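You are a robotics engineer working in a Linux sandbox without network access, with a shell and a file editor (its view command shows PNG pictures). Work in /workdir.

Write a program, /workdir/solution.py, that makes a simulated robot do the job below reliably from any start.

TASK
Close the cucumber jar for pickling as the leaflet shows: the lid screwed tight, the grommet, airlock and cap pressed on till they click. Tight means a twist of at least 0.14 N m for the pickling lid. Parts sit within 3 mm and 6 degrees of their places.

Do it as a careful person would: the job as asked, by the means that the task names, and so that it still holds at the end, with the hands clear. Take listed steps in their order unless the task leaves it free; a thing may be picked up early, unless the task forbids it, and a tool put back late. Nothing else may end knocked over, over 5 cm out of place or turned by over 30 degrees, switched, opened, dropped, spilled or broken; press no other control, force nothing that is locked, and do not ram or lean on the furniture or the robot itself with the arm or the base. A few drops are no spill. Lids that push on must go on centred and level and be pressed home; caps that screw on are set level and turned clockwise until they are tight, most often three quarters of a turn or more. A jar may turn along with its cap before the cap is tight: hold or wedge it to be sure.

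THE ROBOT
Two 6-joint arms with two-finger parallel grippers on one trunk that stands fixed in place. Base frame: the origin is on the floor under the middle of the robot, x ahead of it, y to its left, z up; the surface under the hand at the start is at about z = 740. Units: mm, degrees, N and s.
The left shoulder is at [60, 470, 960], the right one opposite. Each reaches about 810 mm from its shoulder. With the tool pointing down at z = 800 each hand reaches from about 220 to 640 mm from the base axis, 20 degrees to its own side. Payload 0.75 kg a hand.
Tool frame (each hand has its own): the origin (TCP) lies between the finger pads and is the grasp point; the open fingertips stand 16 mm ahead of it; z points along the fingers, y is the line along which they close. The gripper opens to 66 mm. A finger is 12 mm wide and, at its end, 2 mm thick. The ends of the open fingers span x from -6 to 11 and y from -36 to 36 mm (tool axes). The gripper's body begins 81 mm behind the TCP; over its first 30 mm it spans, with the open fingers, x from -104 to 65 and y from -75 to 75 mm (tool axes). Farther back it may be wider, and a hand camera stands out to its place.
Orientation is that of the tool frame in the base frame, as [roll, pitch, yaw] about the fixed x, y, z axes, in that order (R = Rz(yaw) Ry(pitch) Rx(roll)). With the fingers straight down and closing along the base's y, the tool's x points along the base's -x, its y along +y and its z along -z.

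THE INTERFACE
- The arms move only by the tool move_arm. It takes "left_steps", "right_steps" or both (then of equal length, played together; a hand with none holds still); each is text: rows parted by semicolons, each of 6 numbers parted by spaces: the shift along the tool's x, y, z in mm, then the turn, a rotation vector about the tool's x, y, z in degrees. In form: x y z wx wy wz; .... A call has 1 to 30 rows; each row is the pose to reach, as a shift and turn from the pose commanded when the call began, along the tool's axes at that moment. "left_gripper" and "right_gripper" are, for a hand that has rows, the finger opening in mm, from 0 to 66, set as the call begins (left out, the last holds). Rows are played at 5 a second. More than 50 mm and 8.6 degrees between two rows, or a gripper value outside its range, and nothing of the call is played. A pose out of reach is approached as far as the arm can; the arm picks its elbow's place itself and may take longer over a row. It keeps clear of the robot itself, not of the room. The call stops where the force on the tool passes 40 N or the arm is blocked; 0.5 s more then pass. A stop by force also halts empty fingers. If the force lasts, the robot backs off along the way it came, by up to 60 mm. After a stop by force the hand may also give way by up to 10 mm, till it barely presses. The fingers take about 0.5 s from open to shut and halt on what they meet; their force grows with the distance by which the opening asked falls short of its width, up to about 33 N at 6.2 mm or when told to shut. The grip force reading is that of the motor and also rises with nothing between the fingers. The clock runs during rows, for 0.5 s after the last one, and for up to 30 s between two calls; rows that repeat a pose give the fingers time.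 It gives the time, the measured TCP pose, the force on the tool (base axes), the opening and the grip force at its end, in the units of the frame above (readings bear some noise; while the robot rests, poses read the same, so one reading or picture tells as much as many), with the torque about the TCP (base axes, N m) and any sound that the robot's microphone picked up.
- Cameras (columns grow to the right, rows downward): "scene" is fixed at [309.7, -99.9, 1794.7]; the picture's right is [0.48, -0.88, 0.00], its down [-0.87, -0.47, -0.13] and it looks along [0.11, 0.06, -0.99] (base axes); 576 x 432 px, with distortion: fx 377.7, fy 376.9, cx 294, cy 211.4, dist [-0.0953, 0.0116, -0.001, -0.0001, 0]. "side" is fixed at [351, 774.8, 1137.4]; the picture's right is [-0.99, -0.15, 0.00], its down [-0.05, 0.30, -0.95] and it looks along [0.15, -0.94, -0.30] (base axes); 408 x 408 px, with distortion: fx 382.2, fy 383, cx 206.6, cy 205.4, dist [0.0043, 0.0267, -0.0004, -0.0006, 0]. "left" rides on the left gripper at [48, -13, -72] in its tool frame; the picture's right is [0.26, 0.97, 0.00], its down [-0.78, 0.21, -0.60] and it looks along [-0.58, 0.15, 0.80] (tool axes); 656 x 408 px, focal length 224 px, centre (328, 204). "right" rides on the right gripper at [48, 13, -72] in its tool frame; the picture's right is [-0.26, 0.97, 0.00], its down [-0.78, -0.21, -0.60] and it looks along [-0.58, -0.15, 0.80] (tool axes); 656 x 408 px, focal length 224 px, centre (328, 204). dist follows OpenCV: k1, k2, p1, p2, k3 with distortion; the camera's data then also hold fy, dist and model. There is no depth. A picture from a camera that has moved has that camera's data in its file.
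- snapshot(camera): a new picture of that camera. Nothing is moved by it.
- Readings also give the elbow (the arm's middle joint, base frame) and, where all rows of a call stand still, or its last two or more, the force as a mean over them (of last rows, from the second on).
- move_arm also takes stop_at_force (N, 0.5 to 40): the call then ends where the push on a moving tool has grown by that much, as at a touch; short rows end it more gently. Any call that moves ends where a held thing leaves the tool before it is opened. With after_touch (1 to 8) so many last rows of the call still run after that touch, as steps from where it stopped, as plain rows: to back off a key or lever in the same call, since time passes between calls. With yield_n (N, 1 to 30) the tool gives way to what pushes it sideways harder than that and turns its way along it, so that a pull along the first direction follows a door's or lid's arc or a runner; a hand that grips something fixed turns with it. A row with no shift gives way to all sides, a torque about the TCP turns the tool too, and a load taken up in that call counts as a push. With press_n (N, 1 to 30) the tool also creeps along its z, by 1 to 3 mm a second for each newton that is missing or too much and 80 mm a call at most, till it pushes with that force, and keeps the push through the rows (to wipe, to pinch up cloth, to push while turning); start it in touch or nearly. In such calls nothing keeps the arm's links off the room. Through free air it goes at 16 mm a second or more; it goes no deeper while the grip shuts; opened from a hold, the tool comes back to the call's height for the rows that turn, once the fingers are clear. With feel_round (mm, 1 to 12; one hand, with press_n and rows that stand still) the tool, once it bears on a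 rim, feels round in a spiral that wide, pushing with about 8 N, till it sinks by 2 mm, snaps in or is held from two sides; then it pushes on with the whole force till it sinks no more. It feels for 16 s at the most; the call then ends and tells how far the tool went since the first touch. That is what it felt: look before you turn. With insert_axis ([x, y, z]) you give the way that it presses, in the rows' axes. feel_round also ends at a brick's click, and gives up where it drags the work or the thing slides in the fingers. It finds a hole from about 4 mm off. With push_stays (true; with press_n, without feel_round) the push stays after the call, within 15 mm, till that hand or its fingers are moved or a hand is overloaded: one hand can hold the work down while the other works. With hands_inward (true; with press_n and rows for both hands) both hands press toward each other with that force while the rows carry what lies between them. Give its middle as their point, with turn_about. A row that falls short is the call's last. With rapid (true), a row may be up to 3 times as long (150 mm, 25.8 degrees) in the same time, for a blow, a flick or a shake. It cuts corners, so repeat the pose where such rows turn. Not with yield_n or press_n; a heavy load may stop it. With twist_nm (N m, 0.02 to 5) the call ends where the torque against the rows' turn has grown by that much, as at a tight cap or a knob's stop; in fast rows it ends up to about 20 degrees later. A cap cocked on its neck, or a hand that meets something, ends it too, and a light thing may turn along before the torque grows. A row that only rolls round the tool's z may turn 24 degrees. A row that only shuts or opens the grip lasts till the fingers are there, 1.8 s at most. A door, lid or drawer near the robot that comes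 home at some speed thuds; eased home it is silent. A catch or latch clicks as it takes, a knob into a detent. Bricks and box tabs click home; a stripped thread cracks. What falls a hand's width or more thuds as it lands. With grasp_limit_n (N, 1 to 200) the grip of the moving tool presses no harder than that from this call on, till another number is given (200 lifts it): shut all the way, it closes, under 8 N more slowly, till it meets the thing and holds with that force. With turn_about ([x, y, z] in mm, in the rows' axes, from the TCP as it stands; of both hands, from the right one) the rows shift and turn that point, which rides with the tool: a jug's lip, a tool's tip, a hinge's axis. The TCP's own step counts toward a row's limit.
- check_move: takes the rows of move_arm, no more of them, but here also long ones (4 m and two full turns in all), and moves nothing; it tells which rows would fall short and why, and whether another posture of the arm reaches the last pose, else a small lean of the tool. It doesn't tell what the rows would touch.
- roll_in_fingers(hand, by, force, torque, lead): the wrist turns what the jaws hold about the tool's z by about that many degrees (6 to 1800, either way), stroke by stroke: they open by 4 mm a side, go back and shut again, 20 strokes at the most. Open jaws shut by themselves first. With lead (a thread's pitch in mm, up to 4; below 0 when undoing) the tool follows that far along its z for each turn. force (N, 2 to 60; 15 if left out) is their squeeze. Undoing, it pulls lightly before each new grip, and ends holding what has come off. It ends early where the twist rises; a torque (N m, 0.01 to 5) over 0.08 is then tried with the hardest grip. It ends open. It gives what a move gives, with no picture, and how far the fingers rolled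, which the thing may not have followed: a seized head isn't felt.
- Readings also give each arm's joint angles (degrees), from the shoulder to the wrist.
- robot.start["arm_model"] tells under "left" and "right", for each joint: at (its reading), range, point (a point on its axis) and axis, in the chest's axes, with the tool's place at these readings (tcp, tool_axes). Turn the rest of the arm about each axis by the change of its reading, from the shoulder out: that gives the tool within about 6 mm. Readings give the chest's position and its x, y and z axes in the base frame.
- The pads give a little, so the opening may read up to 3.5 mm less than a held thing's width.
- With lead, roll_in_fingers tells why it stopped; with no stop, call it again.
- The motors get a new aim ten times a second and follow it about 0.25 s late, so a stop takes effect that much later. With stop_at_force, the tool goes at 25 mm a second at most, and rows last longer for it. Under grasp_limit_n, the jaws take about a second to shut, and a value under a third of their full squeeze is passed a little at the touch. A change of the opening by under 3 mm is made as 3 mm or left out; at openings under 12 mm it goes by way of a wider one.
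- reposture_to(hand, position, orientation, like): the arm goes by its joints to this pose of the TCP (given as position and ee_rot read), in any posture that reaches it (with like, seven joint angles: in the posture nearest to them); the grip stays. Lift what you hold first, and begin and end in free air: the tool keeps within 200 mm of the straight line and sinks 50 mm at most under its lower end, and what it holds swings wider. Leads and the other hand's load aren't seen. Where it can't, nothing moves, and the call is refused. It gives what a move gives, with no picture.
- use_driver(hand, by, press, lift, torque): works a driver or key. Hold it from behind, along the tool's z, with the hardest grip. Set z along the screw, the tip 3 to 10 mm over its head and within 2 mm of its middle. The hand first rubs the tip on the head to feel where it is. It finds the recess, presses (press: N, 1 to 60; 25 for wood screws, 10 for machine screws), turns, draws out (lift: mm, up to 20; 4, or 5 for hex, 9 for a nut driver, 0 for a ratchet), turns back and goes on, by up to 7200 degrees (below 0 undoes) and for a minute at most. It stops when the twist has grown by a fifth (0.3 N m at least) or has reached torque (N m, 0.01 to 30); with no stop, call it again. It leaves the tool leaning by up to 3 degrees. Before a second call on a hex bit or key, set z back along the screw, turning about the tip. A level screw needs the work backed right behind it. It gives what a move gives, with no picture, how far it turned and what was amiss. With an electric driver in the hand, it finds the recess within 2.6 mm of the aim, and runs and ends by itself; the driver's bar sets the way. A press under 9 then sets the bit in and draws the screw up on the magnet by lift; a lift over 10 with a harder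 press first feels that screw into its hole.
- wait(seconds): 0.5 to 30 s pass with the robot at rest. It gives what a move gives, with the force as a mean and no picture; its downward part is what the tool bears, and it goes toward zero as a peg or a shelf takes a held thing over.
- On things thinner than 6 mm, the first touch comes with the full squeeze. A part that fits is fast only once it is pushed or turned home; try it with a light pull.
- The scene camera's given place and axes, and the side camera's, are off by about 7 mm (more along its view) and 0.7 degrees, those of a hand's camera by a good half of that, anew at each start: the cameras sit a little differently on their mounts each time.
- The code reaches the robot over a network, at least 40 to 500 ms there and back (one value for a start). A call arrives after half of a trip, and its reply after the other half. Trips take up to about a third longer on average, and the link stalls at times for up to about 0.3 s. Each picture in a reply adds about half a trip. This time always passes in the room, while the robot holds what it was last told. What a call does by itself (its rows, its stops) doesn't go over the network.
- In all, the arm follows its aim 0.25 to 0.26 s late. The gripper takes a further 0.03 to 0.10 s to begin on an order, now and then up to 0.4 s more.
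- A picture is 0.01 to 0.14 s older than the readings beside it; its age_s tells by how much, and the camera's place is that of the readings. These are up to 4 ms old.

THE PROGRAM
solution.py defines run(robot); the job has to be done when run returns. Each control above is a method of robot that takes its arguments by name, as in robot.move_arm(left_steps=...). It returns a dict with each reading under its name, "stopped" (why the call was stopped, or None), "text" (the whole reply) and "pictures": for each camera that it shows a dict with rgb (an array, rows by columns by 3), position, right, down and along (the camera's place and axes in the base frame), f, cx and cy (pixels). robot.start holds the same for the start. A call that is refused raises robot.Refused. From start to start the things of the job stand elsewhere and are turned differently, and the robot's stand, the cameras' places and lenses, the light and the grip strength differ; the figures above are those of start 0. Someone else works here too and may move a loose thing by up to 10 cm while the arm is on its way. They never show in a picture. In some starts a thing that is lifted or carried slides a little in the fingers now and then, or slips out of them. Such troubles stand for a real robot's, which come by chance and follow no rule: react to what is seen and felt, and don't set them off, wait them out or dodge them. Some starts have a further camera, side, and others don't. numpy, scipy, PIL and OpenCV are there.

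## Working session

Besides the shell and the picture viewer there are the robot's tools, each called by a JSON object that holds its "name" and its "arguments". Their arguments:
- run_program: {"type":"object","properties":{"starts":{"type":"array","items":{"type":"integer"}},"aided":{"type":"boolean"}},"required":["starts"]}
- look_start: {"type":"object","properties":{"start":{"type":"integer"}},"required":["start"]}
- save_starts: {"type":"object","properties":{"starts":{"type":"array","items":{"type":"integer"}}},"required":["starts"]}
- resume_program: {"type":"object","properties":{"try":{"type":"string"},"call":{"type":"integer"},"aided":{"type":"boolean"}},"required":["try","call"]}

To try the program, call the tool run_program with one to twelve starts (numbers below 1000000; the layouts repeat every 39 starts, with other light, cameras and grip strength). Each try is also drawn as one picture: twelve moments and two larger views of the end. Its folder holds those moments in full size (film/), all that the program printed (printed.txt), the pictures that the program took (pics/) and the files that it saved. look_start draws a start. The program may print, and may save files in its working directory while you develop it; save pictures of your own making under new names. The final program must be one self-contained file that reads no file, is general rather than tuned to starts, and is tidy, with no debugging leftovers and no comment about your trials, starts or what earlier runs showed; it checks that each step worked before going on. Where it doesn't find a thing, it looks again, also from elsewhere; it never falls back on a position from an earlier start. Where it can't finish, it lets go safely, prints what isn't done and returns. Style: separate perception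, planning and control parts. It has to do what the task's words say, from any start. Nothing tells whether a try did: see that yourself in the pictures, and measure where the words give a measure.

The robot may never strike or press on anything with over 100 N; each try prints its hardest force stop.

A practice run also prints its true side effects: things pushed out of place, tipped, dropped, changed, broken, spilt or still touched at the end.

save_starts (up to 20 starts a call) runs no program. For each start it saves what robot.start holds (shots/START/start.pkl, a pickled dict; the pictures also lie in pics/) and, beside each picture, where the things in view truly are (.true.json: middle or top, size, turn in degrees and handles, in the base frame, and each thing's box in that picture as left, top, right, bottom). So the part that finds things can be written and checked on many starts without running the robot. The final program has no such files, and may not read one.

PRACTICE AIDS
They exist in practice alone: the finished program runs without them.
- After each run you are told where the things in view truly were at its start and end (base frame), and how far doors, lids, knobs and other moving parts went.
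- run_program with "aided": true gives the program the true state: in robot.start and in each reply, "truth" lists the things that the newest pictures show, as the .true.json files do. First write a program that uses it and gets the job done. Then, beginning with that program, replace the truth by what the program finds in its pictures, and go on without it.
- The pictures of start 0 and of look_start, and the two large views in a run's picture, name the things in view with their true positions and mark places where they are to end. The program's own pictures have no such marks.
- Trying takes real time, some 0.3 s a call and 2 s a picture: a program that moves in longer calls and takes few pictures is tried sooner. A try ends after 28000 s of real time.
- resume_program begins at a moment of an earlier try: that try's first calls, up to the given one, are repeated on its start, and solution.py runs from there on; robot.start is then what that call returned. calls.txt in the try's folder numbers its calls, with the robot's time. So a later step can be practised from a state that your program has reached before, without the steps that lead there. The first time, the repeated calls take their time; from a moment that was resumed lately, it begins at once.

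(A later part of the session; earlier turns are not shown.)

```bash
cd /workdir && cat dev/src/25_world.py dev/src/30_planning.py
```

```text
@dataclass(frozen=True)
class Leaflet:
    """The leaflet's foot line on the table: its middle and the way that the sheet leans."""
    foot: np.ndarray
    away: np.ndarray
    half_width: float


def find_leaflet(view, things):
    grid = np.stack(np.meshgrid(np.arange(380.0, 900, 4), np.arange(-520.0, 520, 4), [TABLE_Z]),
                    axis=-1)[:, :, 0]
    white = sample(view.likeness(WHITE_COLOUR) * view.free_of(things), view.project(grid)) > 0.3
    white = cv2.morphologyEx(white.astype(np.uint8), cv2.MORPH_OPEN, np.ones((3, 3)))
    white = cv2.morphologyEx(white, cv2.MORPH_CLOSE, np.ones((5, 5)))
    count, labels, stats, _ = cv2.connectedComponentsWithStats(white)
    if count < 2 or stats[1:, cv2.CC_STAT_AREA].max() < 400:
        return None
    cells = grid[labels == 1 + np.argmax(stats[1:, cv2.CC_STAT_AREA])]

    def front(away):
        return cells[cells @ away < np.percentile(cells @ away, 0.3) + 20]

    away = max(about(2, np.arange(-40.0, 41))[:, :, 0], key=lambda way: len(front(way)))
    across = np.cross(UP, away)
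    low, high = np.percentile(front(away) @ across, [0, 100])
    foot = away * np.min(front(away) @ away) + across * (low + high) / 2 + TABLE_Z * UP
    return Leaflet(foot, away, max((high - low) / 2, 210.0))


class World:
    """Where the things are: those on the table, and the stack of parts in and on the jar."""

    GUIDES = (PRESS, WEIGHT, LID, FLOAT, CAP)

    def __init__(self):
        self.rig = Rig()
        self.things, self.marks, self.stack, self.leaflet = {}, {}, [JAR], None

    def others(self, *shapes):
        return [thing for shape, thing in self.things.items() if shape not in shapes]

    def put(self, thing):
        """Records a new pose; earlier sightings of the part no longer tell where it is."""
        self.things[thing.shape] = thing
        self.marks.pop(thing.shape, None)

    def remove(self, shape):
        self.things.pop(shape, None)
        self.marks.pop(shape, None)

    def calibrate(self, views):
        """Learns the rig's errors from the fingers and from the parts of the plainest colours."""
        rig = self.rig
        for camera in rig.values:
            own = [view for view in views if view.camera == camera]
            rig.wood[camera] = wood_tone(own)
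            if camera in SIDES:
                rig.learn_mount(own)
        for view in views:
            rig.aim(view)
        for shape in self.GUIDES:
            found = [(view, *search_table([view], shape)) for view in views]
            found = [each for each in found if each[2] > 0.45]
            if len(found) < 2:
                continue
            middles = np.array([thing.middle for _, thing, _ in found])
            votes = np.exp(-(np.linalg.norm(middles - middles[:, None], axis=2) / 80)**2)
            votes = max(votes * [score**2 for _, _, score in found], key=np.sum)
            self.things[shape] = resting(shape, votes @ middles / votes.sum())
            self.marks[shape] = rig.add_landmark(self.things[shape].middle)
            for (view, thing, _), vote in zip(found, votes):
                if vote > 0.05:
                    rig.add_sighting(view, self.marks[shape], thing)
        if len(self.marks) < 3:
            raise Trouble("too few parts are in sight to calibrate the cameras")
        self.adjust(views, (20, 8, 3))
        for doubt in (4.0, 1.5):
            rig.sightings = []
            for view in views:
                self.sight(view, self.marks, doubt)
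            self.adjust(views)

    def adjust(self, views, scales=(2.5,)):
        self.rig.adjust(scales)
        for shape, mark in self.marks.items():
            thing = self.things[shape]
            self.things[shape] = thing.moved(self.rig.landmarks[mark] - thing.middle)
        for view in views:
            self.rig.aim(view)

    def cover(self, view, thing, held=None):
        """The things that may hide part of this one in a view."""
        def nearer(other):
            if thing.shape in self.stack and other.shape in self.stack:
                return self.stack.index(other.shape) > self.stack.index(thing.shape)
            return (np.linalg.norm((other.middle - view.place)[:2])
                    < np.linalg.norm((thing.middle - view.place)[:2]))

        cover = [other for other in self.others(thing.shape) if nearer(other)]
        return cover + ([held.carried(*self.rig.tool(view.camera, view.q))] if held else [])

    def fit(self, view, thing, spread, held=None):
        """The part's outline fitted in a view, or None if it is out of sight there."""
        cover = self.cover(view, thing, held)
        if np.mean(sample(view.free_of(cover), view.project(skin(thing))[None])) < 0.25:
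            return None
        return fit_outline(view, thing, spread, cover)

    def sight(self, view, shapes, doubt, held=None):
        """Adds what a view shows of the landmarks to the calibration."""
        for shape in shapes:
            fit = self.fit(view, self.things[shape], spread_of(doubt, doubt), held)
            if fit and fit.good:
                self.rig.add_sighting(view, self.marks[shape], fit.thing, fit.information)

    def search(self, shape, views, axes):
        """Looks for a part anywhere on the table and records it; tells whether it was found."""
        thing, score = search_table(views, shape, axes, self.others(shape))
        if score < 0.3:
            return False
        if shape is not BLOCK:
            lying = abs(thing.axis[2]) < 0.95
            guesses = [thing]
            if lying and abs(thing.axis[2]) < 0.05:
                guesses.append(resting(shape, 2 * skin(thing).mean(axis=0) - thing.middle, -thing.axis))
            spread = spread_of(4, 0.5, 0, 8 * lying)
            fits = max(([fit for view in views for fit in [self.fit(view, guess, spread)] if fit]
                        for guess in guesses), key=lambda fits: sum(fit.support**2 for fit in fits))
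            fits = [fit.thing for fit in fits if fit.good]
            if not fits:
                return False
            thing = resting(shape, np.median([fit.middle for fit in fits], axis=0),
                            unit(np.median([fit.axis for fit in fits], axis=0)))
        self.put(thing)
        return True
# =============================================================================================
# Planning: grasps, clearances and routes
# =============================================================================================

@dataclass(frozen=True)
class Grip:
    """Where a part is taken: the radius and middle height of that zone, and how hard."""
    radius: float
    height: float
    floor: float               # the fingertips stay above this height of the part
    force: float
    margin: float              # gap between each open finger and the part

    @property
    def opening(self):
        return 2 * (self.radius + self.margin)


GRIPS = {PRESS: Grip(6.7, 28, 17, 25, 6), WEIGHT: Grip(14.7, 26, 16, 30, 4),
         LID: Grip(20.5, 28, 20, 30, 7), GROMMET: Grip(12.9, 13.5, 9.8, 15, 6),
         AIRLOCK: Grip(16.5, 70, 50, 25, 8), FLOAT: Grip(11.3, 35, 30, 10, 4),
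         CAP: Grip(19.5, 8, 3, 10, 6)}
FINGERTIP_X, FINGERTIP_Z = 2.5, 18.0
HOVER = 55.0
CLEARANCE = 6.0
TILTS = np.r_[np.arange(-48.0, 49, 6), np.arange(54.0, 127, 9), np.arange(-126.0, -53, 9)]
HEADINGS = np.arange(0.0, 360, 10)

# Balls (x, y, z, radius) that cover a finger, y outward from its pad, and the rest of the hand.
FINGER_BALLS = np.array([[0, 1.5, 16, 2], [6, 1.5, 16, 2], [-3, 3.5, 4, 4], [8, 3.5, 4, 4],
                         [-6, 6.5, -9, 6.5], [8, 6.5, -9, 6.5], [-8, 12, -25, 11], [10, 12, -25, 11],
                         [0, 18, -45, 22], [0, 22, -68, 24]], float)
HAND_BALLS = np.array([[0, -52, -100, 27], [0, -18, -100, 27], [0, 18, -100, 27], [0, 52, -100, 27],
                       [0, 0, -140, 42], [0, 0, -195, 42], [54, 0, -82, 28], [40, 0, -115, 25],
                       [-48, 0, -128, 30], [-78, -10, -128, 32], [-78, 10, -128, 32]], float)
STAND_FRONT, STAND_TOP, ARM_BASE_RADIUS, ARM_BASE_TOP = 178.0, 838.0, 75.0, 1010.0
LEAFLET_HEIGHT, LEAFLET_DEPTH, LEAFLET_LEAN = 268.0, 200.0, np.radians(28.0)
FIELD_MARGIN = 80


@cache
def nearness_field(shape):
    """FIELD_MARGIN less the distance from the part, over radius and height in half mm."""
    size = 2 * (np.array([shape.height + 2 * FIELD_MARGIN, shape.radius + FIELD_MARGIN])).astype(int)
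    outside = np.ones(size, np.uint8)
    cv2.fillPoly(outside, [np.round(2 * (np.array(shape.profile) + [0, FIELD_MARGIN])).astype(np.int32)], 0)
    return np.maximum(FIELD_MARGIN - cv2.distanceTransform(outside, cv2.DIST_L2, 5) / 2, 0)


def distance_to(thing, points):
    offset = points - thing.foot
    height = offset @ thing.axis
    radius = np.sqrt(np.maximum(np.sum(offset**2, axis=-1) - height**2, 0))
    cells = 2 * np.stack([radius, height + FIELD_MARGIN], axis=-1)
    return FIELD_MARGIN - sample(nearness_field(thing.shape), cells)


def held_pose(shape, tilt):
    """The part in the tool frame when the fingers lean by tilt against its axis."""
    grip = GRIPS[shape]
    sine, cosine = np.sin(np.radians(tilt)), np.cos(np.radians(tilt))
    room = grip.height - grip.floor - 5 * abs(sine)
    depth = np.clip(room / max(cosine, 0.01), 2.5, 10) if abs(tilt) < 50 else min(grip.radius, 9)
    axis = np.array([-sine, 0.0, -cosine])
    return Thing(shape, np.array([FINGERTIP_X, 0, FINGERTIP_Z - depth]) - grip.height * axis, axis)


@dataclass(frozen=True)
class Stance:
    """A way to have a part between the fingers: the arm, the part in the tool frame, the heading."""
    side: str
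    held: Thing
    heading: float
    cost: float = 0.0

    def tool(self, thing):
        axes = frame_along(thing.axis) @ about(2, self.heading) @ frame_along(self.held.axis).T
        return thing.foot - axes @ self.held.foot, axes


def awkwardness(q):
    """A cost of postures that grows near the limits, the stretched arm and the straight wrist."""
    allowed = np.all((q > JOINT_MIN + 6) & (q < JOINT_MAX - 6), axis=-1) & (q[..., 2] > 24) & (q[..., 4] > 13)
    cost = ((q[..., 3] / 70)**2 + (q[..., 5] / 110)**2 + (np.maximum(50 - q[..., 2], 0) / 20)**2
            + (np.maximum(35 - q[..., 4], 0) / 18)**2)
    return np.where(allowed, cost, np.inf)


class Planner:
    """Finds stances, ways to bring a part to the jar, routes and places to look from."""

    def __init__(self, world):
        self.world, self.rig = world, world.rig

    def clearance(self, side, q, opening, load=None, close=(), things=None):
        """The least gap between arm, hand or load and the room at each set of joint angles.

        The fingers may come nearer to the table and to the shapes in close than to the rest.
        """
        elbow, wrist, tcp, axes = self.rig.chain(side, q)
        fingers = both_fingers(FINGER_BALLS[:, :3], opening).reshape(-1, 3)
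        carried = load.hull(10).reshape(-1, 3) if load else np.zeros((0, 3))
        local = np.vstack([fingers, HAND_BALLS[:, :3], carried])
        forearm = [wrist + share * (elbow - wrist) for share in (0.2, 0.4, 0.7)]
        points = np.concatenate([tcp[:, None] + local @ np.swapaxes(axes, 1, 2), np.stack(forearm, 1)], 1)
        radii = np.r_[FINGER_BALLS[:, 3], FINGER_BALLS[:, 3], HAND_BALLS[:, 3], np.zeros(len(carried)), [38] * 3]
        grace = 5.5 * (np.arange(len(radii)) < len(fingers))
        x, y, z = np.moveaxis(points, -1, 0)
        gaps = [z - TABLE_Z + grace,
                np.hypot(np.maximum(x - STAND_FRONT, 0), np.maximum(z - STAND_TOP, 0)),
                np.maximum(np.hypot(x - 60, np.abs(y) - 470) - ARM_BASE_RADIUS, z - ARM_BASE_TOP),
                np.maximum.reduce([740 - x, 380 - np.abs(y), z - 960]), 860 - x]
        leaflet = self.world.leaflet
        if leaflet:
            depth, across, height = np.moveaxis(
                (points - leaflet.foot) @ np.column_stack([leaflet.away, np.cross(UP, leaflet.away), UP]), -1, 0)
            gaps.append(np.maximum.reduce([
                height * np.sin(LEAFLET_LEAN) - depth * np.cos(LEAFLET_LEAN), height - LEAFLET_HEIGHT,
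                np.abs(across) - leaflet.half_width, depth - LEAFLET_DEPTH]))
        for thing in self.world.others() if things is None else things:
            gaps.append(distance_to(thing, points) + grace * (thing.shape in close) - 12 * (thing.shape is BLOCK))
        return np.min(np.minimum.reduce(gaps) - radii, axis=1)

    def joints(self, stance, thing, rise=0.0):
        tcp, axes = stance.tool(thing)
        return self.rig.joints(stance.side, tcp + np.multiply.outer(rise, UP), axes)

    def heading_costs(self, side, held, thing, opening, rise, headings=HEADINGS):
        """For each heading, the cost of coming straight down on the thing from rise above it."""
        stance = Stance(side, held, headings)
        levels = [self.joints(stance, thing, share * rise) for share in (0, 0.25, 0.6, 1)]
        costs = np.max([awkwardness(q) for q in levels], axis=0)
        costs[np.any(np.abs(levels[0] - levels[-1]) > 40, axis=1)] = np.inf
        open_ = np.isfinite(costs)
        if open_.any():
            things = self.world.others(thing.shape) + [thing]
            close = [thing.shape] + (self.world.stack if thing.foot[2] > TABLE_Z + 100 else [])
            gaps = self.clearance(side, np.vstack([q[open_] for q in levels]), opening, None, close, things)
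            gaps = gaps.reshape(len(levels), -1).min(axis=0)
            costs[open_] += np.where(gaps > CLEARANCE, 4 / np.maximum(gaps - 4, 1), np.inf)
        return costs

    def stance(self, side, held, thing, rise=HOVER, opening=None):
        """The best heading for a part that is, or is to be, held in this way."""
        opening = GRIPS[thing.shape].opening if opening is None else opening
        costs = self.heading_costs(side, held, thing, opening, rise)
        return Stance(side, held, HEADINGS[np.argmin(costs)], costs.min())

    def stances(self, thing, rise=HOVER):
        """The best stance for each arm and tilt; its cost is infinite where there is none."""
        lean = angle_between(thing.axis, UP)
        stances = []
        for side in SIDES:
            for tilt in TILTS:
                held = held_pose(thing.shape, tilt)
                if abs(abs(tilt) - lean) > (95 if thing.shape is AIRLOCK else 50):
                    stances.append(Stance(side, held, 0.0, np.inf))
                else:
                    stance = self.stance(side, held, thing, rise)
                    stances.append(replace(stance, cost=stance.cost + ((abs(tilt) - lean) / 30)**2))
        return stances

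    def free_spots(self, shape, count):
        """Places on the table, spread out and clear of everything, where a part can be set down."""
        grid = np.stack(np.meshgrid(np.arange(330.0, 580, 20), np.arange(-300.0, 301, 20)), -1).reshape(-1, 2)
        room = np.min([np.linalg.norm(grid - thing.middle[:2], axis=1)
                       - (70 if thing.shape in (JAR, BLOCK, AIRLOCK) else thing.shape.radius + 10)
                       for thing in self.world.others(shape)], axis=0)
        if self.world.leaflet:
            room = np.minimum(room, (self.world.leaflet.foot[:2] - grid) @ self.world.leaflet.away[:2] - 10)
        room -= max(shape.radius, shape.height / 2)
        merit = np.where(room > 8, np.minimum(room, 40) - 0.15 * np.linalg.norm(grid - [330, 0], axis=1), -np.inf)
        spots = []
        while len(spots) < count and np.isfinite(merit.max()):
            spots.append(grid[np.argmax(merit)])
            merit[np.linalg.norm(grid - spots[-1], axis=1) < 55] = -np.inf
        return spots

    def first_leg(self, thing, goal, rise):
        """The grasp to take a part with and where to bring it: the goal, or a rest on the way."""
        def costs(stances):
            return np.array([stance.cost for stance in stances])

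        picks, finish = self.stances(thing), costs(self.stances(goal, rise))
        direct = costs(picks) + finish
        if direct.min() < RELAY_COST + 2 * finish.min():
            return picks[np.argmin(direct)], goal
        axes = [] if thing.shape is AIRLOCK else [UP]
        spots = 8
        if thing.shape is AIRLOCK or thing.axis[2] < -0.5:
            axes, spots = axes + level_axes(6, lying_lean(thing.shape)), 4
        rests = [resting(thing.shape, spot, axis) for spot in self.free_spots(thing.shape, spots) for axis in axes]
        table = np.array([finish] + [costs(self.stances(rest)) for rest in rests])
        onward = np.r_[0.0, np.full(len(rests), np.inf)]
        for _ in range(2):
            best = np.min(table + onward[:, None], axis=0)
            onward[1:] = RELAY_COST + np.min(table[1:] + best, axis=1)
        total = costs(picks) + table + onward[:, None]
        if not np.isfinite(total.min()):
            raise Trouble(f"no grasp brings the {thing.shape.name} to the jar")
        rest, pick = np.unravel_index(np.argmin(total), total.shape)
        return picks[pick], ([goal] + rests)[rest]

    def route(self, side, start, end, opening, load=None):
        """Joint angles to pass through on a clear way from start to end."""
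        def raised(q):
            vias = [q]
            for lift in (9, 20, 34):
                for fold in (0, lift, 2 * lift):
                    vias.append(q + [0, -lift, fold, 0, 0, 0])
                    vias[-1][4] = np.clip(q[4] + (lift - fold) * np.cos(np.radians(q[3])), 15, 118)
            return [via for via in vias if via is q or np.isfinite(awkwardness(via))]

        ends = self.clearance(side, np.array([start, end]), opening, load)
        paths = [[a, b] for a in raised(start) for b in raised(end)]
        paths.sort(key=lambda path: np.abs(np.diff([start, *path, end], axis=0)).max(axis=1).sum())
        best, best_gap = None, -4.0
        for path in paths:
            corners = [start, *path, end]
            q = np.vstack([np.linspace(a, b, int(np.abs(b - a).max() / 2) + 2) for a, b in zip(corners, corners[1:])])
            tcp = self.rig.tool(side, q)[0]
            wanted = np.minimum.reduce([np.full(len(q), 24.0)] + [
                gap - 2 + 0.15 * np.linalg.norm(tcp - tcp[i], axis=1) for gap, i in zip(ends, (0, -1))])
            gaps = self.clearance(side, q, opening, load)
            spare = np.min(gaps - wanted)
            if spare >= 0:
                return corners[1:]
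            if spare > best_gap - 8 and gaps.min() > min(ends.min() - 1, 3) and (best is None or spare > best_gap):
                best, best_gap = corners[1:], spare
        if best is None:
            raise Trouble("there is no clear way for the arm")
        return best

    def outlook(self, side, q, target, view, opening, load=None):
        """Joint angles near q from which the hand's camera sees the target well.

        The view is any of that camera; it tells the lens and what the fingers and load hide.
        """
        tcp, axes = self.rig.tool(side, q)
        shifts = np.stack(np.meshgrid(*[np.arange(-150.0, 151, 25)] * 2, [0.0, 30, 70]), -1).reshape(-1, 3)
        view = copy(view)
        view.q, view.opening = q, opening
        free = self.rig.aim(view).free_of([load.carried(tcp, axes)] if load else [])
        free = cv2.erode(free, np.ones((9, 9)), borderValue=0)
        marks = target.points(target.shape.radius, target.shape.height * np.array([[0.75], [1]]), np.arange(0, 6.2, 0.4))
        seen = sample(free, view.project(marks.reshape(-1, 3) - shifts[:, None])).mean(axis=1)
        slant = angle_between(view.place + shifts - target.at(target.shape.height), UP)
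        options = self.rig.joints(side, tcp + shifts, axes)
        cost = (np.linalg.norm(shifts, axis=1) / 250 + 2 * np.maximum(0.8 - seen, 0) + np.maximum(slant - 35, 0) / 30
                + 0.05 * awkwardness(options) + (np.abs(options - q).max(axis=1) > 45))
        usable = np.isfinite(cost)
        if usable.any():
            here = self.clearance(side, q[None], opening, load)[0]
            cost[usable] += np.where(self.clearance(side, options[usable], opening, load) > min(here - 1, 18), 0, np.inf)
        cost[~usable] = np.inf
        return options[np.argmin(cost)] if np.isfinite(cost.min()) else q


RELAY_COST = 4.0


def lying_lean(shape):
    """The angle from upright at which a part comes to rest on its side."""
    hull = cv2.convexHull(np.float32(shape.profile), clockwise=False)[:, 0]
    runs = np.roll(hull, -1, axis=0) - hull
    outward, upward = runs[np.argmax(runs[:, 1])]
    return 90 - np.degrees(np.arctan2(outward, upward))
```

```bash
cd /workdir && cat dev/src/40_control.py dev/src/50_job.py dev/dbg.py dev/exp.py dev/rec.py dev/load.py dev/build.py
```

```text
# =============================================================================================
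# Control: moving the soft arms
# =============================================================================================

JOINT_FRICTION = np.array([0.22, 0.68, 0.38, 0.06, 0.04, 0.22])
ROW_SHIFT, ROW_TURN, ROWS_PER_CALL = 45.0, 8.0, 30


def gravity_lead(q):
    """How far the command has to lead the joints to bear the arm's weight."""
    upper, fore = np.sin(np.radians([q[1] + 11.0, q[1] + q[2]]))
    return np.array([0.0, -1.15 * upper - 0.45 * fore, -0.35 * fore, 0.0, -0.25, 0.0])


def rows_needed(side, corners):
    """Cuts a joint path finely and counts the rows that it takes to get to each of its points."""
    fine = np.vstack([np.linspace(a, b, 40) for a, b in zip(corners, corners[1:])])
    _, _, tcp, axes = arm_chain(side, fine)
    shift = np.linalg.norm(np.diff(tcp, axis=0), axis=1) / ROW_SHIFT
    swing = np.linalg.norm(rotvec_of(axes[1:] @ np.swapaxes(axes[:-1], 1, 2)), axis=1) / ROW_TURN
    return fine, np.r_[0.0, np.cumsum(np.maximum(shift, swing) + 1e-9)]


class Arm:
    """One arm's readings, and the joint angles that it is thought to be commanded to."""

    def __init__(self, side, reply):
        self.side = side
        self.read(reply)
        self.command = self.q + gravity_lead(self.q)
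        self.drag = np.zeros(6)    # how far each joint's friction is taken up, from -1 to 1

    def read(self, reply):
        axes = Rotation.from_euler("xyz", reply[self.side + "_ee_rot"], degrees=True).as_matrix()
        self.q = arm_joints(self.side, np.array(reply[self.side + "_position"], float), axes)
        self.opening = reply[self.side + "_grip_width"]
        self.force = np.array(reply[self.side + "_ft_force"], float)
        self.torque = np.array(reply[self.side + "_torque"], float)

    def steps(self, commands):
        """The rows that take the command through these joint angles; they then count as sent."""
        _, _, tcp, axes = arm_chain(self.side, np.vstack([self.command, commands]))
        rows = np.hstack([(tcp[1:] - tcp[0]) @ axes[0], rotvec_of(axes[0].T @ axes[1:])])
        for change in np.diff(np.vstack([self.command, commands]), axis=0):
            self.drag = np.clip(self.drag + change / JOINT_FRICTION, -1, 1)
        self.command = np.array(commands[-1])
        return "; ".join(" ".join(f"{value:.3f}" for value in row) for row in rows)

    def commands_along(self, path):
        """Corner commands for a joint path, led by what weight and friction will hold back."""
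        corners = [self.command]
        for before, q in zip([self.q, *path], path):
            corners.append(q + gravity_lead(q) + JOINT_FRICTION * np.tanh((q - before) / 0.3))
        return corners


class Body:
    """The robot's two arms and its cameras."""

    def __init__(self, robot):
        self.robot = robot
        self.arms = {side: Arm(side, robot.start) for side in SIDES}

    def send(self, commands, opening=None, **options):
        """Plays joint commands, given for each arm that moves, and returns the reply."""
        for side, rows in commands.items():
            options[side + "_steps"] = self.arms[side].steps(rows)
            if opening is not None:
                options[side + "_gripper"] = float(opening)
        reply = self.robot.move_arm(**options)
        for arm in self.arms.values():
            arm.read(reply)
        return reply

    def travel(self, paths, opening=None):
        """Moves one arm or both through free air along joint paths, easing into the end."""
        cut = {side: rows_needed(side, self.arms[side].commands_along(path))
               for side, path in paths.items()}
        length = max(max(count[-1] for _, count in cut.values()), 0.3)
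        rows = int(np.ceil(length + 0.6))
        share = np.r_[np.linspace(0, 1 - min(0.25 / length, 0.4), rows + 1)[1:], 1.0]
        commands = {side: np.column_stack([np.interp(share * count[-1], count, joint)
                                           for joint in fine.T])
                    for side, (fine, count) in cut.items()}
        for batch in np.array_split(np.arange(rows + 1), rows // 20 + 1):
            reply = self.send({side: c[batch] for side, c in commands.items()}, opening)
            if reply["stopped"]:
                raise Trouble(f"the arm was stopped on its way: {reply['stopped']}")
        return reply

    def shift(self, side, change, rows=2, **options):
        """Changes the command by some joint angles, evenly over the rows."""
        arm = self.arms[side]
        return self.send({side: arm.command + np.outer(np.arange(1, rows + 1) / rows, change)}, **options)

    def grip(self, side, opening, **options):
        return self.shift(side, np.zeros(6), 3, opening=opening, **options)

    def miss(self, side, goal, point):
        """How far a point of the tool is from where it would be at the goal's joint angles."""
        _, _, tcp, axes = arm_chain(side, np.array([goal, self.arms[side].q]))
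        return np.subtract(*(tcp + axes @ point))

    def settle(self, side, goal, point, level=0.5, height=1.5, tries=5):
        """Corrects a point of the tool toward its goal; small errors are left to the wrist."""
        arm = self.arms[side]
        for _ in range(tries):
            miss = self.miss(side, goal, point)
            if np.linalg.norm(miss[:2]) < level and abs(miss[2]) < height:
                return True
            slope = arm_jacobian(side, arm.q, point)
            weights = np.array([5 / level, 5 / level, 5 / height, 1, 1, 0.3])
            wanted = np.r_[miss, slope[3:] @ (goal - arm.q)] * weights
            best = None
            for joints in ([3, 4], [1, 3, 4], [2, 3, 4], [0, 3, 4], [1, 2, 3, 4], [0, 1, 2, 3, 4, 5]):
                change = np.zeros(6)
                system = np.vstack([slope[:, joints] * weights[:, None], np.eye(len(joints))])
                change[joints] = np.linalg.lstsq(system, np.r_[wanted, np.zeros(len(joints))], rcond=None)[0]
                cost = np.linalg.norm(wanted - weights * (slope @ change)) + 3 * len(joints)
                if best is None or cost < best[0]:
                    best = cost, change
            change = best[1]
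            self.shift(side, change + (np.abs(change) > 0.03) * JOINT_FRICTION * (np.sign(change) - arm.drag))
        return False

    def picture(self, camera):
        opening = self.arms[camera].opening if camera in SIDES else None
        return View(camera, self.robot.snapshot(camera=camera)["pictures"][camera], opening)
# =============================================================================================
# The job
# =============================================================================================

# Poses of the left hand for the first look round: TCP, heading, tilt and sideways lean.
SURVEY = (((260, 200, 1060), 0, -5, 0), ((430, 190, 1050), 25, -12, -14),
          ((440, 300, 1040), 10, -6, 14), ((380, 400, 1050), 85, 12, 10),
          ((290, 300, 1070), 55, -15, -14))
PARKED = ((300, 540, 1110), 10, 0, 0)


@dataclass(frozen=True)
class Seat:
    """Where a part goes: the height of its underside over the jar's, and where it enters."""
    height: float
    entry: float


SEATS = {PRESS: Seat(121, 165), WEIGHT: Seat(124, 165), LID: Seat(151, 165), GROMMET: Seat(178, 186.5),
         AIRLOCK: Seat(177, 194.5), FLOAT: Seat(240, 269), CAP: Seat(260, 269)}


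def posture(side, tcp, heading, tilt, lean):
    s = SIDES[side]
    return arm_joints(side, np.array(tcp) * [1.0, -s, 1.0], hand_axes(s * heading, tilt) @ about(0, s * lean))


class Job:
    def __init__(self, robot):
        self.body, self.world = Body(robot), World()
        self.planner, self.rig = Planner(self.world), self.world.rig
        self.views = {}            # the newest view of each camera
        self.load = None           # the part in the working hand, in its tool frame
        self.working = None

    def view(self, camera):
        self.views[camera] = self.rig.aim(self.body.picture(camera))
        return self.views[camera]

    def survey(self):
        views = []
        for pose in SURVEY + (PARKED,):
            self.body.travel({side: [posture(side, *pose)] for side in SIDES})
            views += [self.body.picture(camera) for camera in (["scene"] if pose is PARKED else SIDES)]
        self.views = {view.camera: view for view in views}
        self.world.calibrate(views)
        for shape in (JAR, BLOCK) + PARTS:
            if shape not in self.world.things:
                self.world.search(shape, views, level_axes(24)[:12] if shape is AIRLOCK else [UP])
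        self.world.leaflet = find_leaflet(self.views["scene"], self.world.others())

    def go(self, side, q, opening=None):
        if self.working not in (None, side):
            self.go(self.working, posture(self.working, *PARKED))
        self.working, arm = side, self.body.arms[side]
        route = self.planner.route(side, arm.q, q, max(opening or 0, arm.opening), self.load)
        self.body.travel({side: route}, opening)

    def tool(self):
        return self.rig.tool(self.working, self.body.arms[self.working].q)

    def slide(self, stance, thing, start, end):
        """Moves the tool straight up or down between two heights over its stance on a thing."""
        rises = np.linspace(start, end, int(abs(end - start) / 20) + 2)[1:]
        self.body.travel({stance.side: list(self.planner.joints(stance, thing, rises))})

    def measure(self, shape, view):
        """Finds a part at rest anew in a close view, which also refines the calibration."""
        world, known = self.world, self.world.things[shape]
        lying = abs(known.axis[2]) < 0.95
        fit = world.fit(view, known, spread_of(4, 1, 0, 4 * lying), self.load)
        if not (fit and fit.good):
            return False
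        near = [other for other in world.marks if other is not shape]
        world.sight(view, near, 1.5, self.load)
        if shape in world.marks and np.linalg.norm(fit.thing.foot - known.foot) < 3:
            self.rig.add_sighting(view, world.marks[shape], fit.thing, fit.information)
        world.adjust([view])
        fit = world.fit(view, world.things[shape] if shape in world.marks else fit.thing,
                        spread_of(3, 0.5, 0, 3 * lying), self.load)
        world.things[shape] = fit.thing
        return fit.good

    def look_at(self, shape, side, q, opening=None):
        arm = self.body.arms[side]
        spot = self.planner.outlook(side, q, self.world.things[shape], self.views[side], opening or arm.opening, self.load)
        if np.abs(spot - arm.q).max() > 1.5 or side != self.working:
            self.go(side, spot, opening)
        return self.measure(shape, self.view(side))

    def measure_load(self, view):
        tcp, axes = self.tool()
        spread = np.diag([2.0, 0.4, 2.0, 0.5, 2.0, 0.5]) @ block_diag(axes.T, axes.T)
        fit = fit_outline(view, self.load.carried(tcp, axes), spread)
        if fit.good:
            self.load = fit.thing.seen_from(tcp, axes)
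        return fit.good

    def pick(self, stance):
        shape, side = stance.held.shape, stance.side
        grip, arm = GRIPS[shape], self.body.arms[side]
        if not self.look_at(shape, side, self.planner.joints(stance, self.world.things[shape], HOVER), grip.opening):
            raise Trouble(f"the {shape.name} is not where it was")
        thing = self.world.things[shape]
        hover = self.planner.joints(stance, thing, HOVER)
        if np.abs(hover - arm.q).max() > 2:
            self.go(side, hover)
        self.slide(stance, thing, HOVER, 0)
        self.body.settle(side, self.planner.joints(stance, thing), stance.held.at(grip.height), 1.0, 1.0)
        self.body.grip(side, 0, grasp_limit_n=grip.force)
        self.load = thing.seen_from(*self.tool())
        self.load = self.load.moved([0, -self.load.at(grip.height)[1], 0])
        self.world.remove(shape)
        self.slide(stance, thing, 0, HOVER)
        self.measure_load(self.view(side))

    def release(self, stance, thing, rise):
        self.body.grip(stance.side, GRIPS[thing.shape].opening)
        self.load = None
        self.world.put(thing)
        self.slide(stance, thing, 0, rise)

    def set_down(self, rest):
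        side = self.working
        stance = self.planner.stance(side, self.load, rest)
        self.go(side, self.planner.joints(stance, rest, HOVER))
        self.slide(stance, rest, HOVER, -2)
        self.release(stance, rest, HOVER)

    def goal(self, shape):
        anchor = self.world.things[LID if LID in self.world.stack else JAR]
        return Thing(shape, np.r_[anchor.foot[:2], TABLE_Z + SEATS[shape].height])

    def rise(self, shape):
        return SEATS[shape].entry - SEATS[shape].height + 22

    def fetch(self, shape):
        """Takes a part in such a way that it can be put in its place."""
        while True:
            goal = self.goal(shape)
            stance, rest = self.planner.first_leg(self.world.things[shape], goal, self.rise(shape))
            self.pick(stance)
            if rest is goal:
                return
            self.set_down(rest)

    def bring(self, shape):
        """Carries the part in hand to just over its place."""
        side, rise = self.working, self.rise(shape)
        stance = self.planner.stance(side, self.load, self.goal(shape), rise)
        self.look_at(LID if LID in self.world.stack else JAR, side, self.planner.joints(stance, self.goal(shape), rise))
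        self.measure_load(self.views[side])
        stance, goal = replace(stance, held=self.load), self.goal(shape)
        self.go(side, self.planner.joints(stance, goal, rise))
        self.slide(stance, goal, rise, rise - 17)
        self.body.settle(side, self.planner.joints(stance, goal, rise - 17), self.load.foot, 0.5, 2.5)
        return stance, goal
import os as _os, time as _time, traceback as _tb
NAME={'jar':'cucumber jar','press':'pickle press','weight':'pickling weight','lid':'pickling lid','grommet':'grommet','airlock':'airlock','float':'airlock float','cap':'airlock cap','block':'airlock block'}
DBG=dict(t=0,pic=0,ims={},robot=None)
def log(*a): print('%3d %5.1f'%(DBG['robot'].n,DBG['t']),*a,file=DBG['f'],flush=True)
def _wrap(cls,name,after=None,before=None):
    f=getattr(cls,name)
    def g(*a,**k):
        if before: before(*a,**k)
        r=f(*a,**k)
        if after: after(r,*a,**k)
        return r
    setattr(cls,name,g)
def tilt_of(h): return np.degrees(np.arctan2(-h.axis[0],-h.axis[2]))
def _sent(r,b,commands,opening=None,**k):
    DBG['t']=r['time_s']; side=list(commands)[0]; a=b.arms[side]; p=arm_chain(side,a.q)[2]; c=arm_chain(side,a.command-gravity_lead(a.q))[2]
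    ex={k:v for k,v in r.items() if not k.startswith(('left','right','chest','truth','pictures','text','time_s')) and v is not None}
    log('  mv',side[0],len(commands[side]),'p',p.round(1),'lead',(c-p).round(1),'F',a.force,a.torque,'g',a.opening,r[side+'_grip_force'],{k:v for k,v in k.items() if not k.endswith(('steps','gripper'))} or '',ex or '')
_wrap(Body,'send',_sent)
_wrap(Body,'miss',lambda r,*a:log('    miss',r))
_fit=fit_outline
def fit_outline(view,guess,spread,cover=()):
    f=_fit(view,guess,spread,cover)
    if getattr(view,'n',0) and view.pixel_size(guess.middle)<1.0:
        d=f.thing.foot-guess.foot
        if _sys._getframe(2).f_code.co_name!='sight': log('    fit p%d'%view.n,guess.shape.name,'%.2f/%.2f/%.2f'%(f.support,f.visible,f.colour),'d',d.round(1),'%.1f deg'%angle_between(f.thing.axis,guess.axis),'foot',f.thing.foot.round(1),'' if f.good else 'BAD')
        im=DBG['ims'].setdefault(view.n,{}); im[guess.shape.name]=(view.project(outline(f.thing,view.place,4*view.pixel_size(guess.middle))[0]),f.good)
        out=np.clip(255*(view.image/255)**.8,0,255).astype(np.uint8)[:,:,::-1].copy()
        for uv,good in im.values():
            for x,y in np.round(uv).astype(int):
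                if 0<=x<out.shape[1] and 0<=y<out.shape[0]: out[y,x]=(255,0,255) if good else (0,0,255)
        cv2.putText(out,str(view.n),(3,14),0,.5,(255,255,0),1); cv2.imwrite('p%03d.png'%view.n,out)
    return f
def _pic(v,b,c):
    if DBG.get('on'): v.n=DBG['robot'].n; cv2.imwrite('p%03d.png'%v.n,np.clip(v.image,0,255).astype(np.uint8)[:,:,::-1])
_wrap(Body,'picture',_pic)
_wrap(Job,'survey',lambda *a:DBG.update(on=1))
_wrap(Job,'pick',lambda r,j,s:log('held',j.load.foot-s.held.foot,j.load.axis),lambda j,s:log('PICK',s.held.shape.name,s.side,'tilt %.0f head %.0f cost %.1f'%(tilt_of(s.held),s.heading,s.cost),j.world.things[s.held.shape].middle))
def truth(*names):
    T=DBG['robot'].snapshot(camera='scene').get('truth') or []
    log('TRUTH',*['%s %s %s yaw %s tilt %s |'%(n,t['centre'],t['foot_top_z'],t['yaw'],t['tilt']) for n in names for t in T if t['name']==NAME[n]])
class _P(_pk.Pickler):
    def persistent_id(s,o):
        if isinstance(o,Shape): return o.name
        if isinstance(o,Recorder): return 'ROBOT'
    def reducer_override(s,o):
        if isinstance(o,type) and globals().get(o.__name__) is o and o.__module__==Job.__module__: return eval,('__import__("builtins")._G["%s"]'%o.__name__,)
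        if isinstance(o,View): return _pk.copyreg._reconstructor if 0 else __import__('copyreg')._reconstructor,(View,object,None),{**o.__dict__,'image':np.zeros(o.image.shape[:2]+(0,),np.uint8),'free':None,'cache':{}}
        return NotImplemented
class _U(_pk.Unpickler):
    def persistent_load(s,n): return DBG['robot'] if n=='ROBOT' else globals()[n.upper()]
__import__('builtins')._G=globals()
def checkpoint(job,tag,extra=None):
    n=DBG['robot'].n; log('CHECKPOINT',tag,'call',n)
    with open('ck_%s.pkl'%tag,'wb') as f: _P(f).dump((job,extra,n))
def restore(path):
    job,extra,DBG['robot'].n=_U(open('/workdir/runs/'+path+'.pkl','rb')).load(); DBG['on']=1; return job,extra
def begin(robot):
    DBG['f']=open('log.txt','w'); DBG['robot']=Recorder(robot); return DBG['robot']
def steps(j,stance,goal,rises,**k):
    side=stance.side; a=j.body.arms[side]; prev=rises[0]
    for r in rises[1:]:
        j.body.shift(side,j.planner.joints(stance,goal,r)-j.planner.joints(stance,goal,prev),max(2,int(abs(r-prev)/5)),**k); prev=r
        log('   cmd rise',r,'foot',(j.load.carried(*j.tool()).foot-goal.foot).round(1))
def run(robot):
    j=Job(begin(robot)); j.survey(); checkpoint(j,'survey')
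    for sh in (PRESS,WEIGHT):
        j.fetch(sh); st,goal=j.bring(sh); checkpoint(j,sh.name,(st,goal)); r=j.rise(sh)-17
        steps(j,st,goal,[r,r-5,r-10,r-15,20,10,5,2,0,-2,-4,-6]); truth('jar',sh.name)
        j.release(st,goal,j.rise(sh)+10); j.world.stack.append(sh); j.look_at(sh,st.side,j.body.arms[st.side].q); truth('jar','press',sh.name)
    j.fetch(LID); st,goal=j.bring(LID); checkpoint(j,'lid',(st,goal))
import pickle as _pk, sys as _sys
np.set_printoptions(precision=2, suppress=True, linewidth=170)
class Recorder:
    """Writes every call and reply to rec.pkl (a stream of pickles)."""
    def __init__(s, robot):
        s._r=robot; s.start=robot.start; s.Refused=robot.Refused; s.f=open('rec.pkl','wb'); s.n=0; s.last=robot.start; s.put('start',{},robot.start)
    def put(s,name,kw,r):
        r=dict(r); r['pictures']={k:dict(p,rgb=cv2.imencode('.png',p['rgb'],[cv2.IMWRITE_PNG_COMPRESSION,1])[1]) for k,p in (r.get('pictures') or {}).items()}
        _pk.dump((name,kw,r),s.f); s.f.flush()
    def __getattr__(s,name):
        def call(**kw):
            r=getattr(s._r,name)(**kw); s.n+=1; s.put(name,kw,r); s.last=r; return r
        return call
import pickle,cv2,glob,json,numpy as np
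def load(d):
    f=open(d+'/rec.pkl','rb'); L=[]
    while True:
        try: n,kw,r=pickle.load(f)
        except Exception: return L
        for p in r['pictures'].values(): p['rgb']=cv2.imdecode(p['rgb'],1)
        L.append((n,kw,r))
def truth0(s):
    T={}
    for f in glob.glob(f'/workdir/shots/{s}/pics/*.true.json'):
        for t in json.load(open(f))['things']: T[t['name']]=t
    return T
def montage(ims,cols,out,sc=1):
    ims=[cv2.resize(i,None,fx=sc,fy=sc,interpolation=cv2.INTER_AREA if sc<1 else cv2.INTER_CUBIC) for i in ims]
    h=max(i.shape[0] for i in ims);w=max(i.shape[1] for i in ims)
    W=np.zeros((h*-(-len(ims)//cols),w*cols,3),np.uint8)
    for k,im in enumerate(ims): W[h*(k//cols):h*(k//cols)+im.shape[0],w*(k%cols):w*(k%cols)+im.shape[1]]=im
    cv2.imwrite(out,W[:,:,::-1])
"""build.py [extra.py ...]: concatenates dev/src/*.py (+ dev extras) into solution.py; always writes dev/sol.py (clean)."""
import sys,glob
src='\n\n'.join(open(f).read().rstrip('\n')+'\n' for f in sorted(glob.glob('dev/src/*.py')))
open('dev/sol.py','w').write(src)
if sys.argv[1:]!=['lib']:
    for e in sys.argv[1:]: src+='\n\n'+open('dev/'+e).read()
    open('solution.py','w').write(src); compile(src,'solution.py','exec')
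print(len(src.splitlines()),'lines')
```

```bash
cd /workdir && ls runs/012_start16 | head -60; ls runs; sed -n 1,200p runs/012_start16/log.txt | grep -n "mv" | sed -n 1,60p | cut -c1-200
```

```text
calls.txt
ck_lid.pkl
ck_press.pkl
ck_survey.pkl
ck_weight.pkl
film
film.png
log.txt
p019.png
p028.png
p030.png
p052.png
p056.png
p062.png
p064.png
p082.png
p086.png
p095.png
p097.png
pics
printed.txt
rec.pkl
solution.py
003_start0
004_start0
005_start0
006_start0
006_start10
006_start37
007_start0
008_start0
009_start0
009_start11
010_start0
011_start1
011_start12
011_start16
011_start2
011_start21
011_start3
011_start5
011_start7
012_start16
1:  1   2.4   mv l 7 p [ 258.   199.5 1059.5] lead [1.2 3.2 2.6] F [ 1.6 -3.3  1.9] [ 0.01 -0.01  0.03] g 65.9 0.0  
2:  4   6.2   mv l 6 p [ 430.9  191.5 1047.6] lead [ 1.7 -1.2 -1.3] F [-2.7  1.7 -1. ] [0.09 0.05 0.06] g 65.9 0.1  
3:  7  10.1   mv l 6 p [ 439.   298.8 1038.3] lead [-0.1  3.8  4.9] F [ 4.4 -2.   1.6] [-0.03  0.05 -0.03] g 65.9 0.1  
4: 10  15.2   mv l 12 p [ 380.1  400.  1050.8] lead [-2.2  1.3  0.8] F [ 4.  -1.3  1. ] [0.02 0.05 0.04] g 65.9 0.1  
5: 13  19.6   mv l 8 p [ 292.   300.2 1069.3] lead [-0.5 -2.2 -1.2] F [-2.3  1.6 -1.6] [-0.09 -0.01 -0.02] g 65.9 0.1  
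6: 16  23.8   mv l 8 p [ 301.1  539.4 1111.3] lead [-4.   1.  -0.3] F [3.  0.4 1.8] [-0.06  0.04 -0.02] g 65.9 0.1  
9: 18  33.6   mv r 14 p [ 310.7 -151.5  834.3] lead [-0.7  0.9 -3.8] F [-0.5 -0.8  0.8] [-0.02  0.03 -0.02] g 25.9 0.1  
12: 20  36.2   mv r 3 p [ 306.5 -174.7  827.3] lead [ 2.9 -2.   3.2] F [ 2.9  3.9 -0.5] [-0.02  0.02 -0.08] g 25.9 0.0  
13: 21  37.9   mv r 3 p [ 305.3 -175.6  776.5] lead [ 0.3 -3.8 -6.4] F [0.4 1.  2. ] [-0.08  0.01  0.  ] g 25.9 0.1  
15: 22  39.3   mv r 2 p [ 306.2 -176.1  774.5] lead [ 2.2 -3.8 -5.3] F [-0.2  0.   1.4] [-0.03  0.02 -0.09] g 25.9 0.0  
17: 23  40.8   mv r 2 p [ 309.3 -175.5  775.7] lead [ 4.4 -0.1 -2.8] F [-2.6 -2.4  0.8] [ 0.05 -0.02  0.02] g 25.9 0.1  
19: 24  42.2   mv r 2 p [ 309.2 -174.5  775.9] lead [ 3.1 -1.4 -3.1] F [-1.7 -2.   1. ] [-0.01 -0.03  0.03] g 25.9 0.0  
21: 25  43.6   mv r 2 p [ 308.3 -175.5  775.8] lead [ 3.  -1.8 -3. ] F [-1.2 -0.7  0.8] [-0.03 -0.03  0.04] g 25.9 0.0  
23: 26  45.7   mv r 3 p [ 308.8 -175.6  775.8] lead [ 2.4 -1.7 -3. ] F [-1.  -1.3  1.5] [-0.01 -0.04  0.  ] g 12.6 23.8 {'grasp_limit_n': 25} 
24: 27  47.5   mv r 4 p [ 306.6 -176.4  830.6] lead [5.3 2.7 6. ] F [-0.3 -0.3 -2.3] [ 0.04 -0.01  0.01] g 12.6 23.8  
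27: 29  51.8   mv r 12 p [166.5  40.7 990.9] lead [-0.6 -0.1 -2.8] F [-1.1 -6.4 -2.7] [0.07 0.01 0.05] g 12.6 24.5  
31: 31  54.9   mv r 4 p [239.2 -10.6 957.2] lead [ 1.1 -2.5  5.2] F [1.5 6.2 0.3] [ 0.01  0.07 -0.06] g 12.6 24.1  
32: 32  56.4   mv r 2 p [239.  -11.7 946.1] lead [ 1.6 -3.1  2. ] F [2.3 4.2 0.1] [-0.04  0.02  0.  ] g 12.6 24.3  
34: 33  58.1   mv r 2 p [239.9 -14.6 943.4] lead [ 2.  -1.8  4.9] F [ 1.4  3.7 -0.8] [ 0.05  0.02 -0.02] g 12.6 24.1  
36: 34  59.5   mv r 2 p [239.7 -12.3 946.9] lead [3.2 0.7 7.4] F [-0.2 -0.2 -1.2] [ 0.07 -0.01 -0.03] g 12.6 24.6  
38: 35  61.0   mv r 2 p [240.1 -12.3 947.8] lead [ 3.5 -0.2  6.6] F [ 0.1  2.  -1.5] [ 0.    0.09 -0.07] g 12.6 24.1  
40: 36  62.5   mv r 2 p [241.3 -13.7 945.2] lead [ 1.3 -2.4  2.9] F [ 1.4  3.9 -0.6] [-0.02  0.02 -0.02] g 12.6 23.9  
42: 37  63.9   mv r 2 p [240.1 -14.3 942.6] lead [ 0.9 -1.   5.4] F [1.5 5.  0. ] [-0.04  0.01 -0.05] g 12.6 24.2  
44: 38  65.3   mv r 2 p [240.2 -13.7 940.5] lead [ 0.8 -1.6  2.5] F [ 1.9  4.7 -0.2] [-0.02 -0.01 -0.02] g 12.6 24.5  
46: 39  66.7   mv r 2 p [240.6 -13.3 938.4] lead [ 0.4 -2.  -0.4] F [0.5 2.9 1.2] [-0.03 -0.02  0.01] g 12.6 24.1  
48: 40  68.1   mv r 2 p [239.8 -14.2 934.2] lead [ 1.1 -1.1 -1.1] F [1.5 3.9 1.1] [-0.03  0.   -0.02] g 12.6 24.3  
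50: 41  69.6   mv r 2 p [239.2 -12.8 927.3] lead [ 1.6 -2.5 -8.2] F [0.1 0.6 1.6] [-0.08  0.    0.01] g 12.6 23.8  
52: 42  71.1   mv r 2 p [239.3 -12.5 915.8] lead [ 1.4 -2.7 -6.7] F [-0.8  0.5  1.4] [-0.03  0.03 -0.04] g 12.6 24.0  
54: 43  72.6   mv r 2 p [239.5 -12.5 911.4] lead [ 1.2 -2.7 -7.3] F [-0.1 -0.5  1.2] [ 0.    0.05 -0.05] g 12.6 24.4  
56: 44  74.1   mv r 2 p [239.1 -13.4 908.5] lead [ 1.5 -1.8 -7.4] F [0.4 1.1 0.9] [-0.02  0.03 -0.01] g 12.6 24.1  
58: 45  75.5   mv r 2 p [239.1 -13.  907.1] lead [ 1.5 -2.2 -8. ] F [0.2 0.1 1.2] [ 0.    0.07 -0.01] g 12.6 23.6  
60: 46  77.0   mv r 2 p [239.3 -12.9 905. ] lead [ 1.3 -2.3 -7.9] F [0.9 0.1 0.9] [-0.03  0.08  0.04] g 12.6 24.5  
62: 47  78.5   mv r 2 p [239.3 -12.8 901. ] lead [ 1.3 -2.3 -5.9] F [-0.6 -1.1  0.2] [-0.04  0.02  0.01] g 12.6 24.6  
64: 48  79.9   mv r 2 p [239.4 -12.7 899.4] lead [ 1.2 -2.4 -6.3] F [0.6 0.7 1.4] [-0.07  0.04  0.02] g 12.6 24.6  
67: 50  82.6   mv r 3 p [239.4 -13.  897.9] lead [ 1.2 -2.1 -4.8] F [ 0.4 -0.1  1. ] [-0.03  0.07  0.01] g 25.5 0.1  
68: 51  84.6   mv r 4 p [239.7 -13.4 969.9] lead [ 1.1  1.4 10. ] F [-0.4 -0.1 -2.9] [ 0.06 -0.01 -0.02] g 25.5 0.1  
73: 54  90.7   mv r 16 p [ 304.1 -538.4 1110.2] lead [-4.1 -1.6 -0.3] F [3.7 0.1 2.1] [ 0.   -0.05 -0.07] g 25.5 0.1  
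74: 55  94.5   mv l 14 p [379.6 165.9 835.9] lead [-1.3 -2.3 -6.6] F [-0.3 -0.6  2.7] [0.02 0.06 0.  ] g 37.0 0.0  
77: 57  97.1   mv l 3 p [377.1 168.2 773. ] lead [-2.4 -1.1 -5.3] F [0.3 0.4 1.4] [0.02 0.   0.07] g 37.0 0.0  
79: 58  98.6   mv l 2 p [378.  163.1 773.2] lead [ 1.  -3.4 -1.8] F [-2.   2.3  1.5] [0.03 0.03 0.01] g 37.0 0.0  
81: 59 100.0   mv l 2 p [378.2 164.1 773.4] lead [ 0.5 -2.7 -2. ] F [-3.   2.6  1. ] [-0.04 -0.01  0.05] g 37.0 0.1  
83: 60 101.7   mv l 3 p [378.9 163.3 773.4] lead [-0.2 -1.9 -2. ] F [-0.3  1.   2.4] [ 0.01  0.17 -0.01] g 28.9 29.4 {'grasp_limit_n': 30} 
84: 61 103.6   mv l 4 p [377.2 167.2 824. ] lead [ 3.2 -5.5 11.6] F [-0.5  0.2 -3.9] [-0.06 -0.02 -0.02] g 28.9 28.8  
87: 63 107.2   mv l 8 p [336.5  23.2 989.6] lead [ 0.5 -2.1  0.7] F [-3.3  4.7 -3.4] [-0.03 -0.01  0.03] g 28.9 29.2  
91: 65 110.1   mv l 5 p [236.7 -27.3 960.3] lead [ 0.5 -1.6  0.1] F [-0.3  3.3 -1. ] [-0.01 -0.04 -0.1 ] g 28.9 29.1  
92: 66 111.8   mv l 3 p [236.6 -28.2 940.7] lead [ 0.1  0.9 -5. ] F [ 0.1 -0.6  0.3] [ 0.    0.04 -0.01] g 28.9 29.1  
94: 67 113.2   mv l 2 p [236.9 -29.  942.3] lead [ 1.5 -1.2 -0.1] F [-1.8  6.6 -1.7] [-0.06  0.03  0.02] g 28.9 28.9  
97: 68 114.7   mv l 2 p [237.9 -31.  941.9] lead [ 0.5  0.8 -4.7] F [ 1.2 -0.8  0.2] [0.04 0.03 0.02] g 28.9 28.9  
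99: 69 116.1   mv l 2 p [237.6 -30.5 936.3] lead [ 0.8  0.3 -4.1] F [ 1.1 -1.2 -0.4] [0.02 0.04 0.01] g 28.9 29.2  
101: 70 117.5   mv l 2 p [237.8 -31.  932. ] lead [ 0.6  0.8 -4.8] F [-0.1 -0.6 -0.1] [ 0.    0.04 -0.01] g 28.9 29.4  
103: 71 118.9   mv l 2 p [237.9 -31.3 922.5] lead [ 0.5  1.1 -6.3] F [-0.8 -0.7  0.3] [ 0.06 -0.01  0.03] g 28.9 28.5  
105: 72 120.3   mv l 2 p [238.1 -31.4 912.8] lead [ 0.3  1.2 -6.7] F [ 0.3 -0.6 -0.5] [ 0.03  0.   -0.01] g 28.9 28.5  
107: 73 121.7   mv l 2 p [238.1 -31.6 906.5] lead [ 0.3  1.4 -5.4] F [-0.4 -0.7 -0.3] [ 0.05 -0.03 -0.01] g 28.9 28.8  
109: 74 123.2   mv l 2 p [237.8 -31.1 902.3] lead [ 0.6  0.9 -4.2] F [ 0.6 -1.3 -0.5] [ 0.01  0.05 -0.03] g 28.9 28.8  
111: 75 124.7   mv l 2 p [238.  -31.  900.7] lead [ 0.4  0.8 -4.6] F [ 0.2 -0.9 -0.1] [0.03 0.   0.02] g 28.9 28.6  
113: 76 126.2   mv l 2 p [238.  -31.2 899.2] lead [ 0.4  1.  -5.1] F [0.9 0.6 1.4] [0.03 0.02 0.03] g 28.9 28.7  
115: 77 127.7   mv l 2 p [238.  -31.3 899. ] lead [ 0.4  1.1 -6.9] F [-0.3  0.9  5.1] [ 0.   -0.02  0.03] g 28.9 29.2  
117: 78 129.1   mv l 2 p [238.  -31.3 898.7] lead [ 0.4  1.1 -8.6] F [0.5 0.6 8.8] [0.09 0.01 0.02] g 28.9 29.4  
120: 80 131.8   mv l 3 p [238.3 -31.1 896.4] lead [ 0.1  0.9 -6.3] F [-0.4  2.8  3.1] [ 0.   -0.02  0.01] g 37.0 0.1  
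121: 81 133.6   mv l 4 p [236.3 -28.3 965.7] lead [ 1.3 -1.7  8.2] F [ 0.6  0.3 -1.1] [-0.03  0.01 -0.02] g 37.0 0.1  
```

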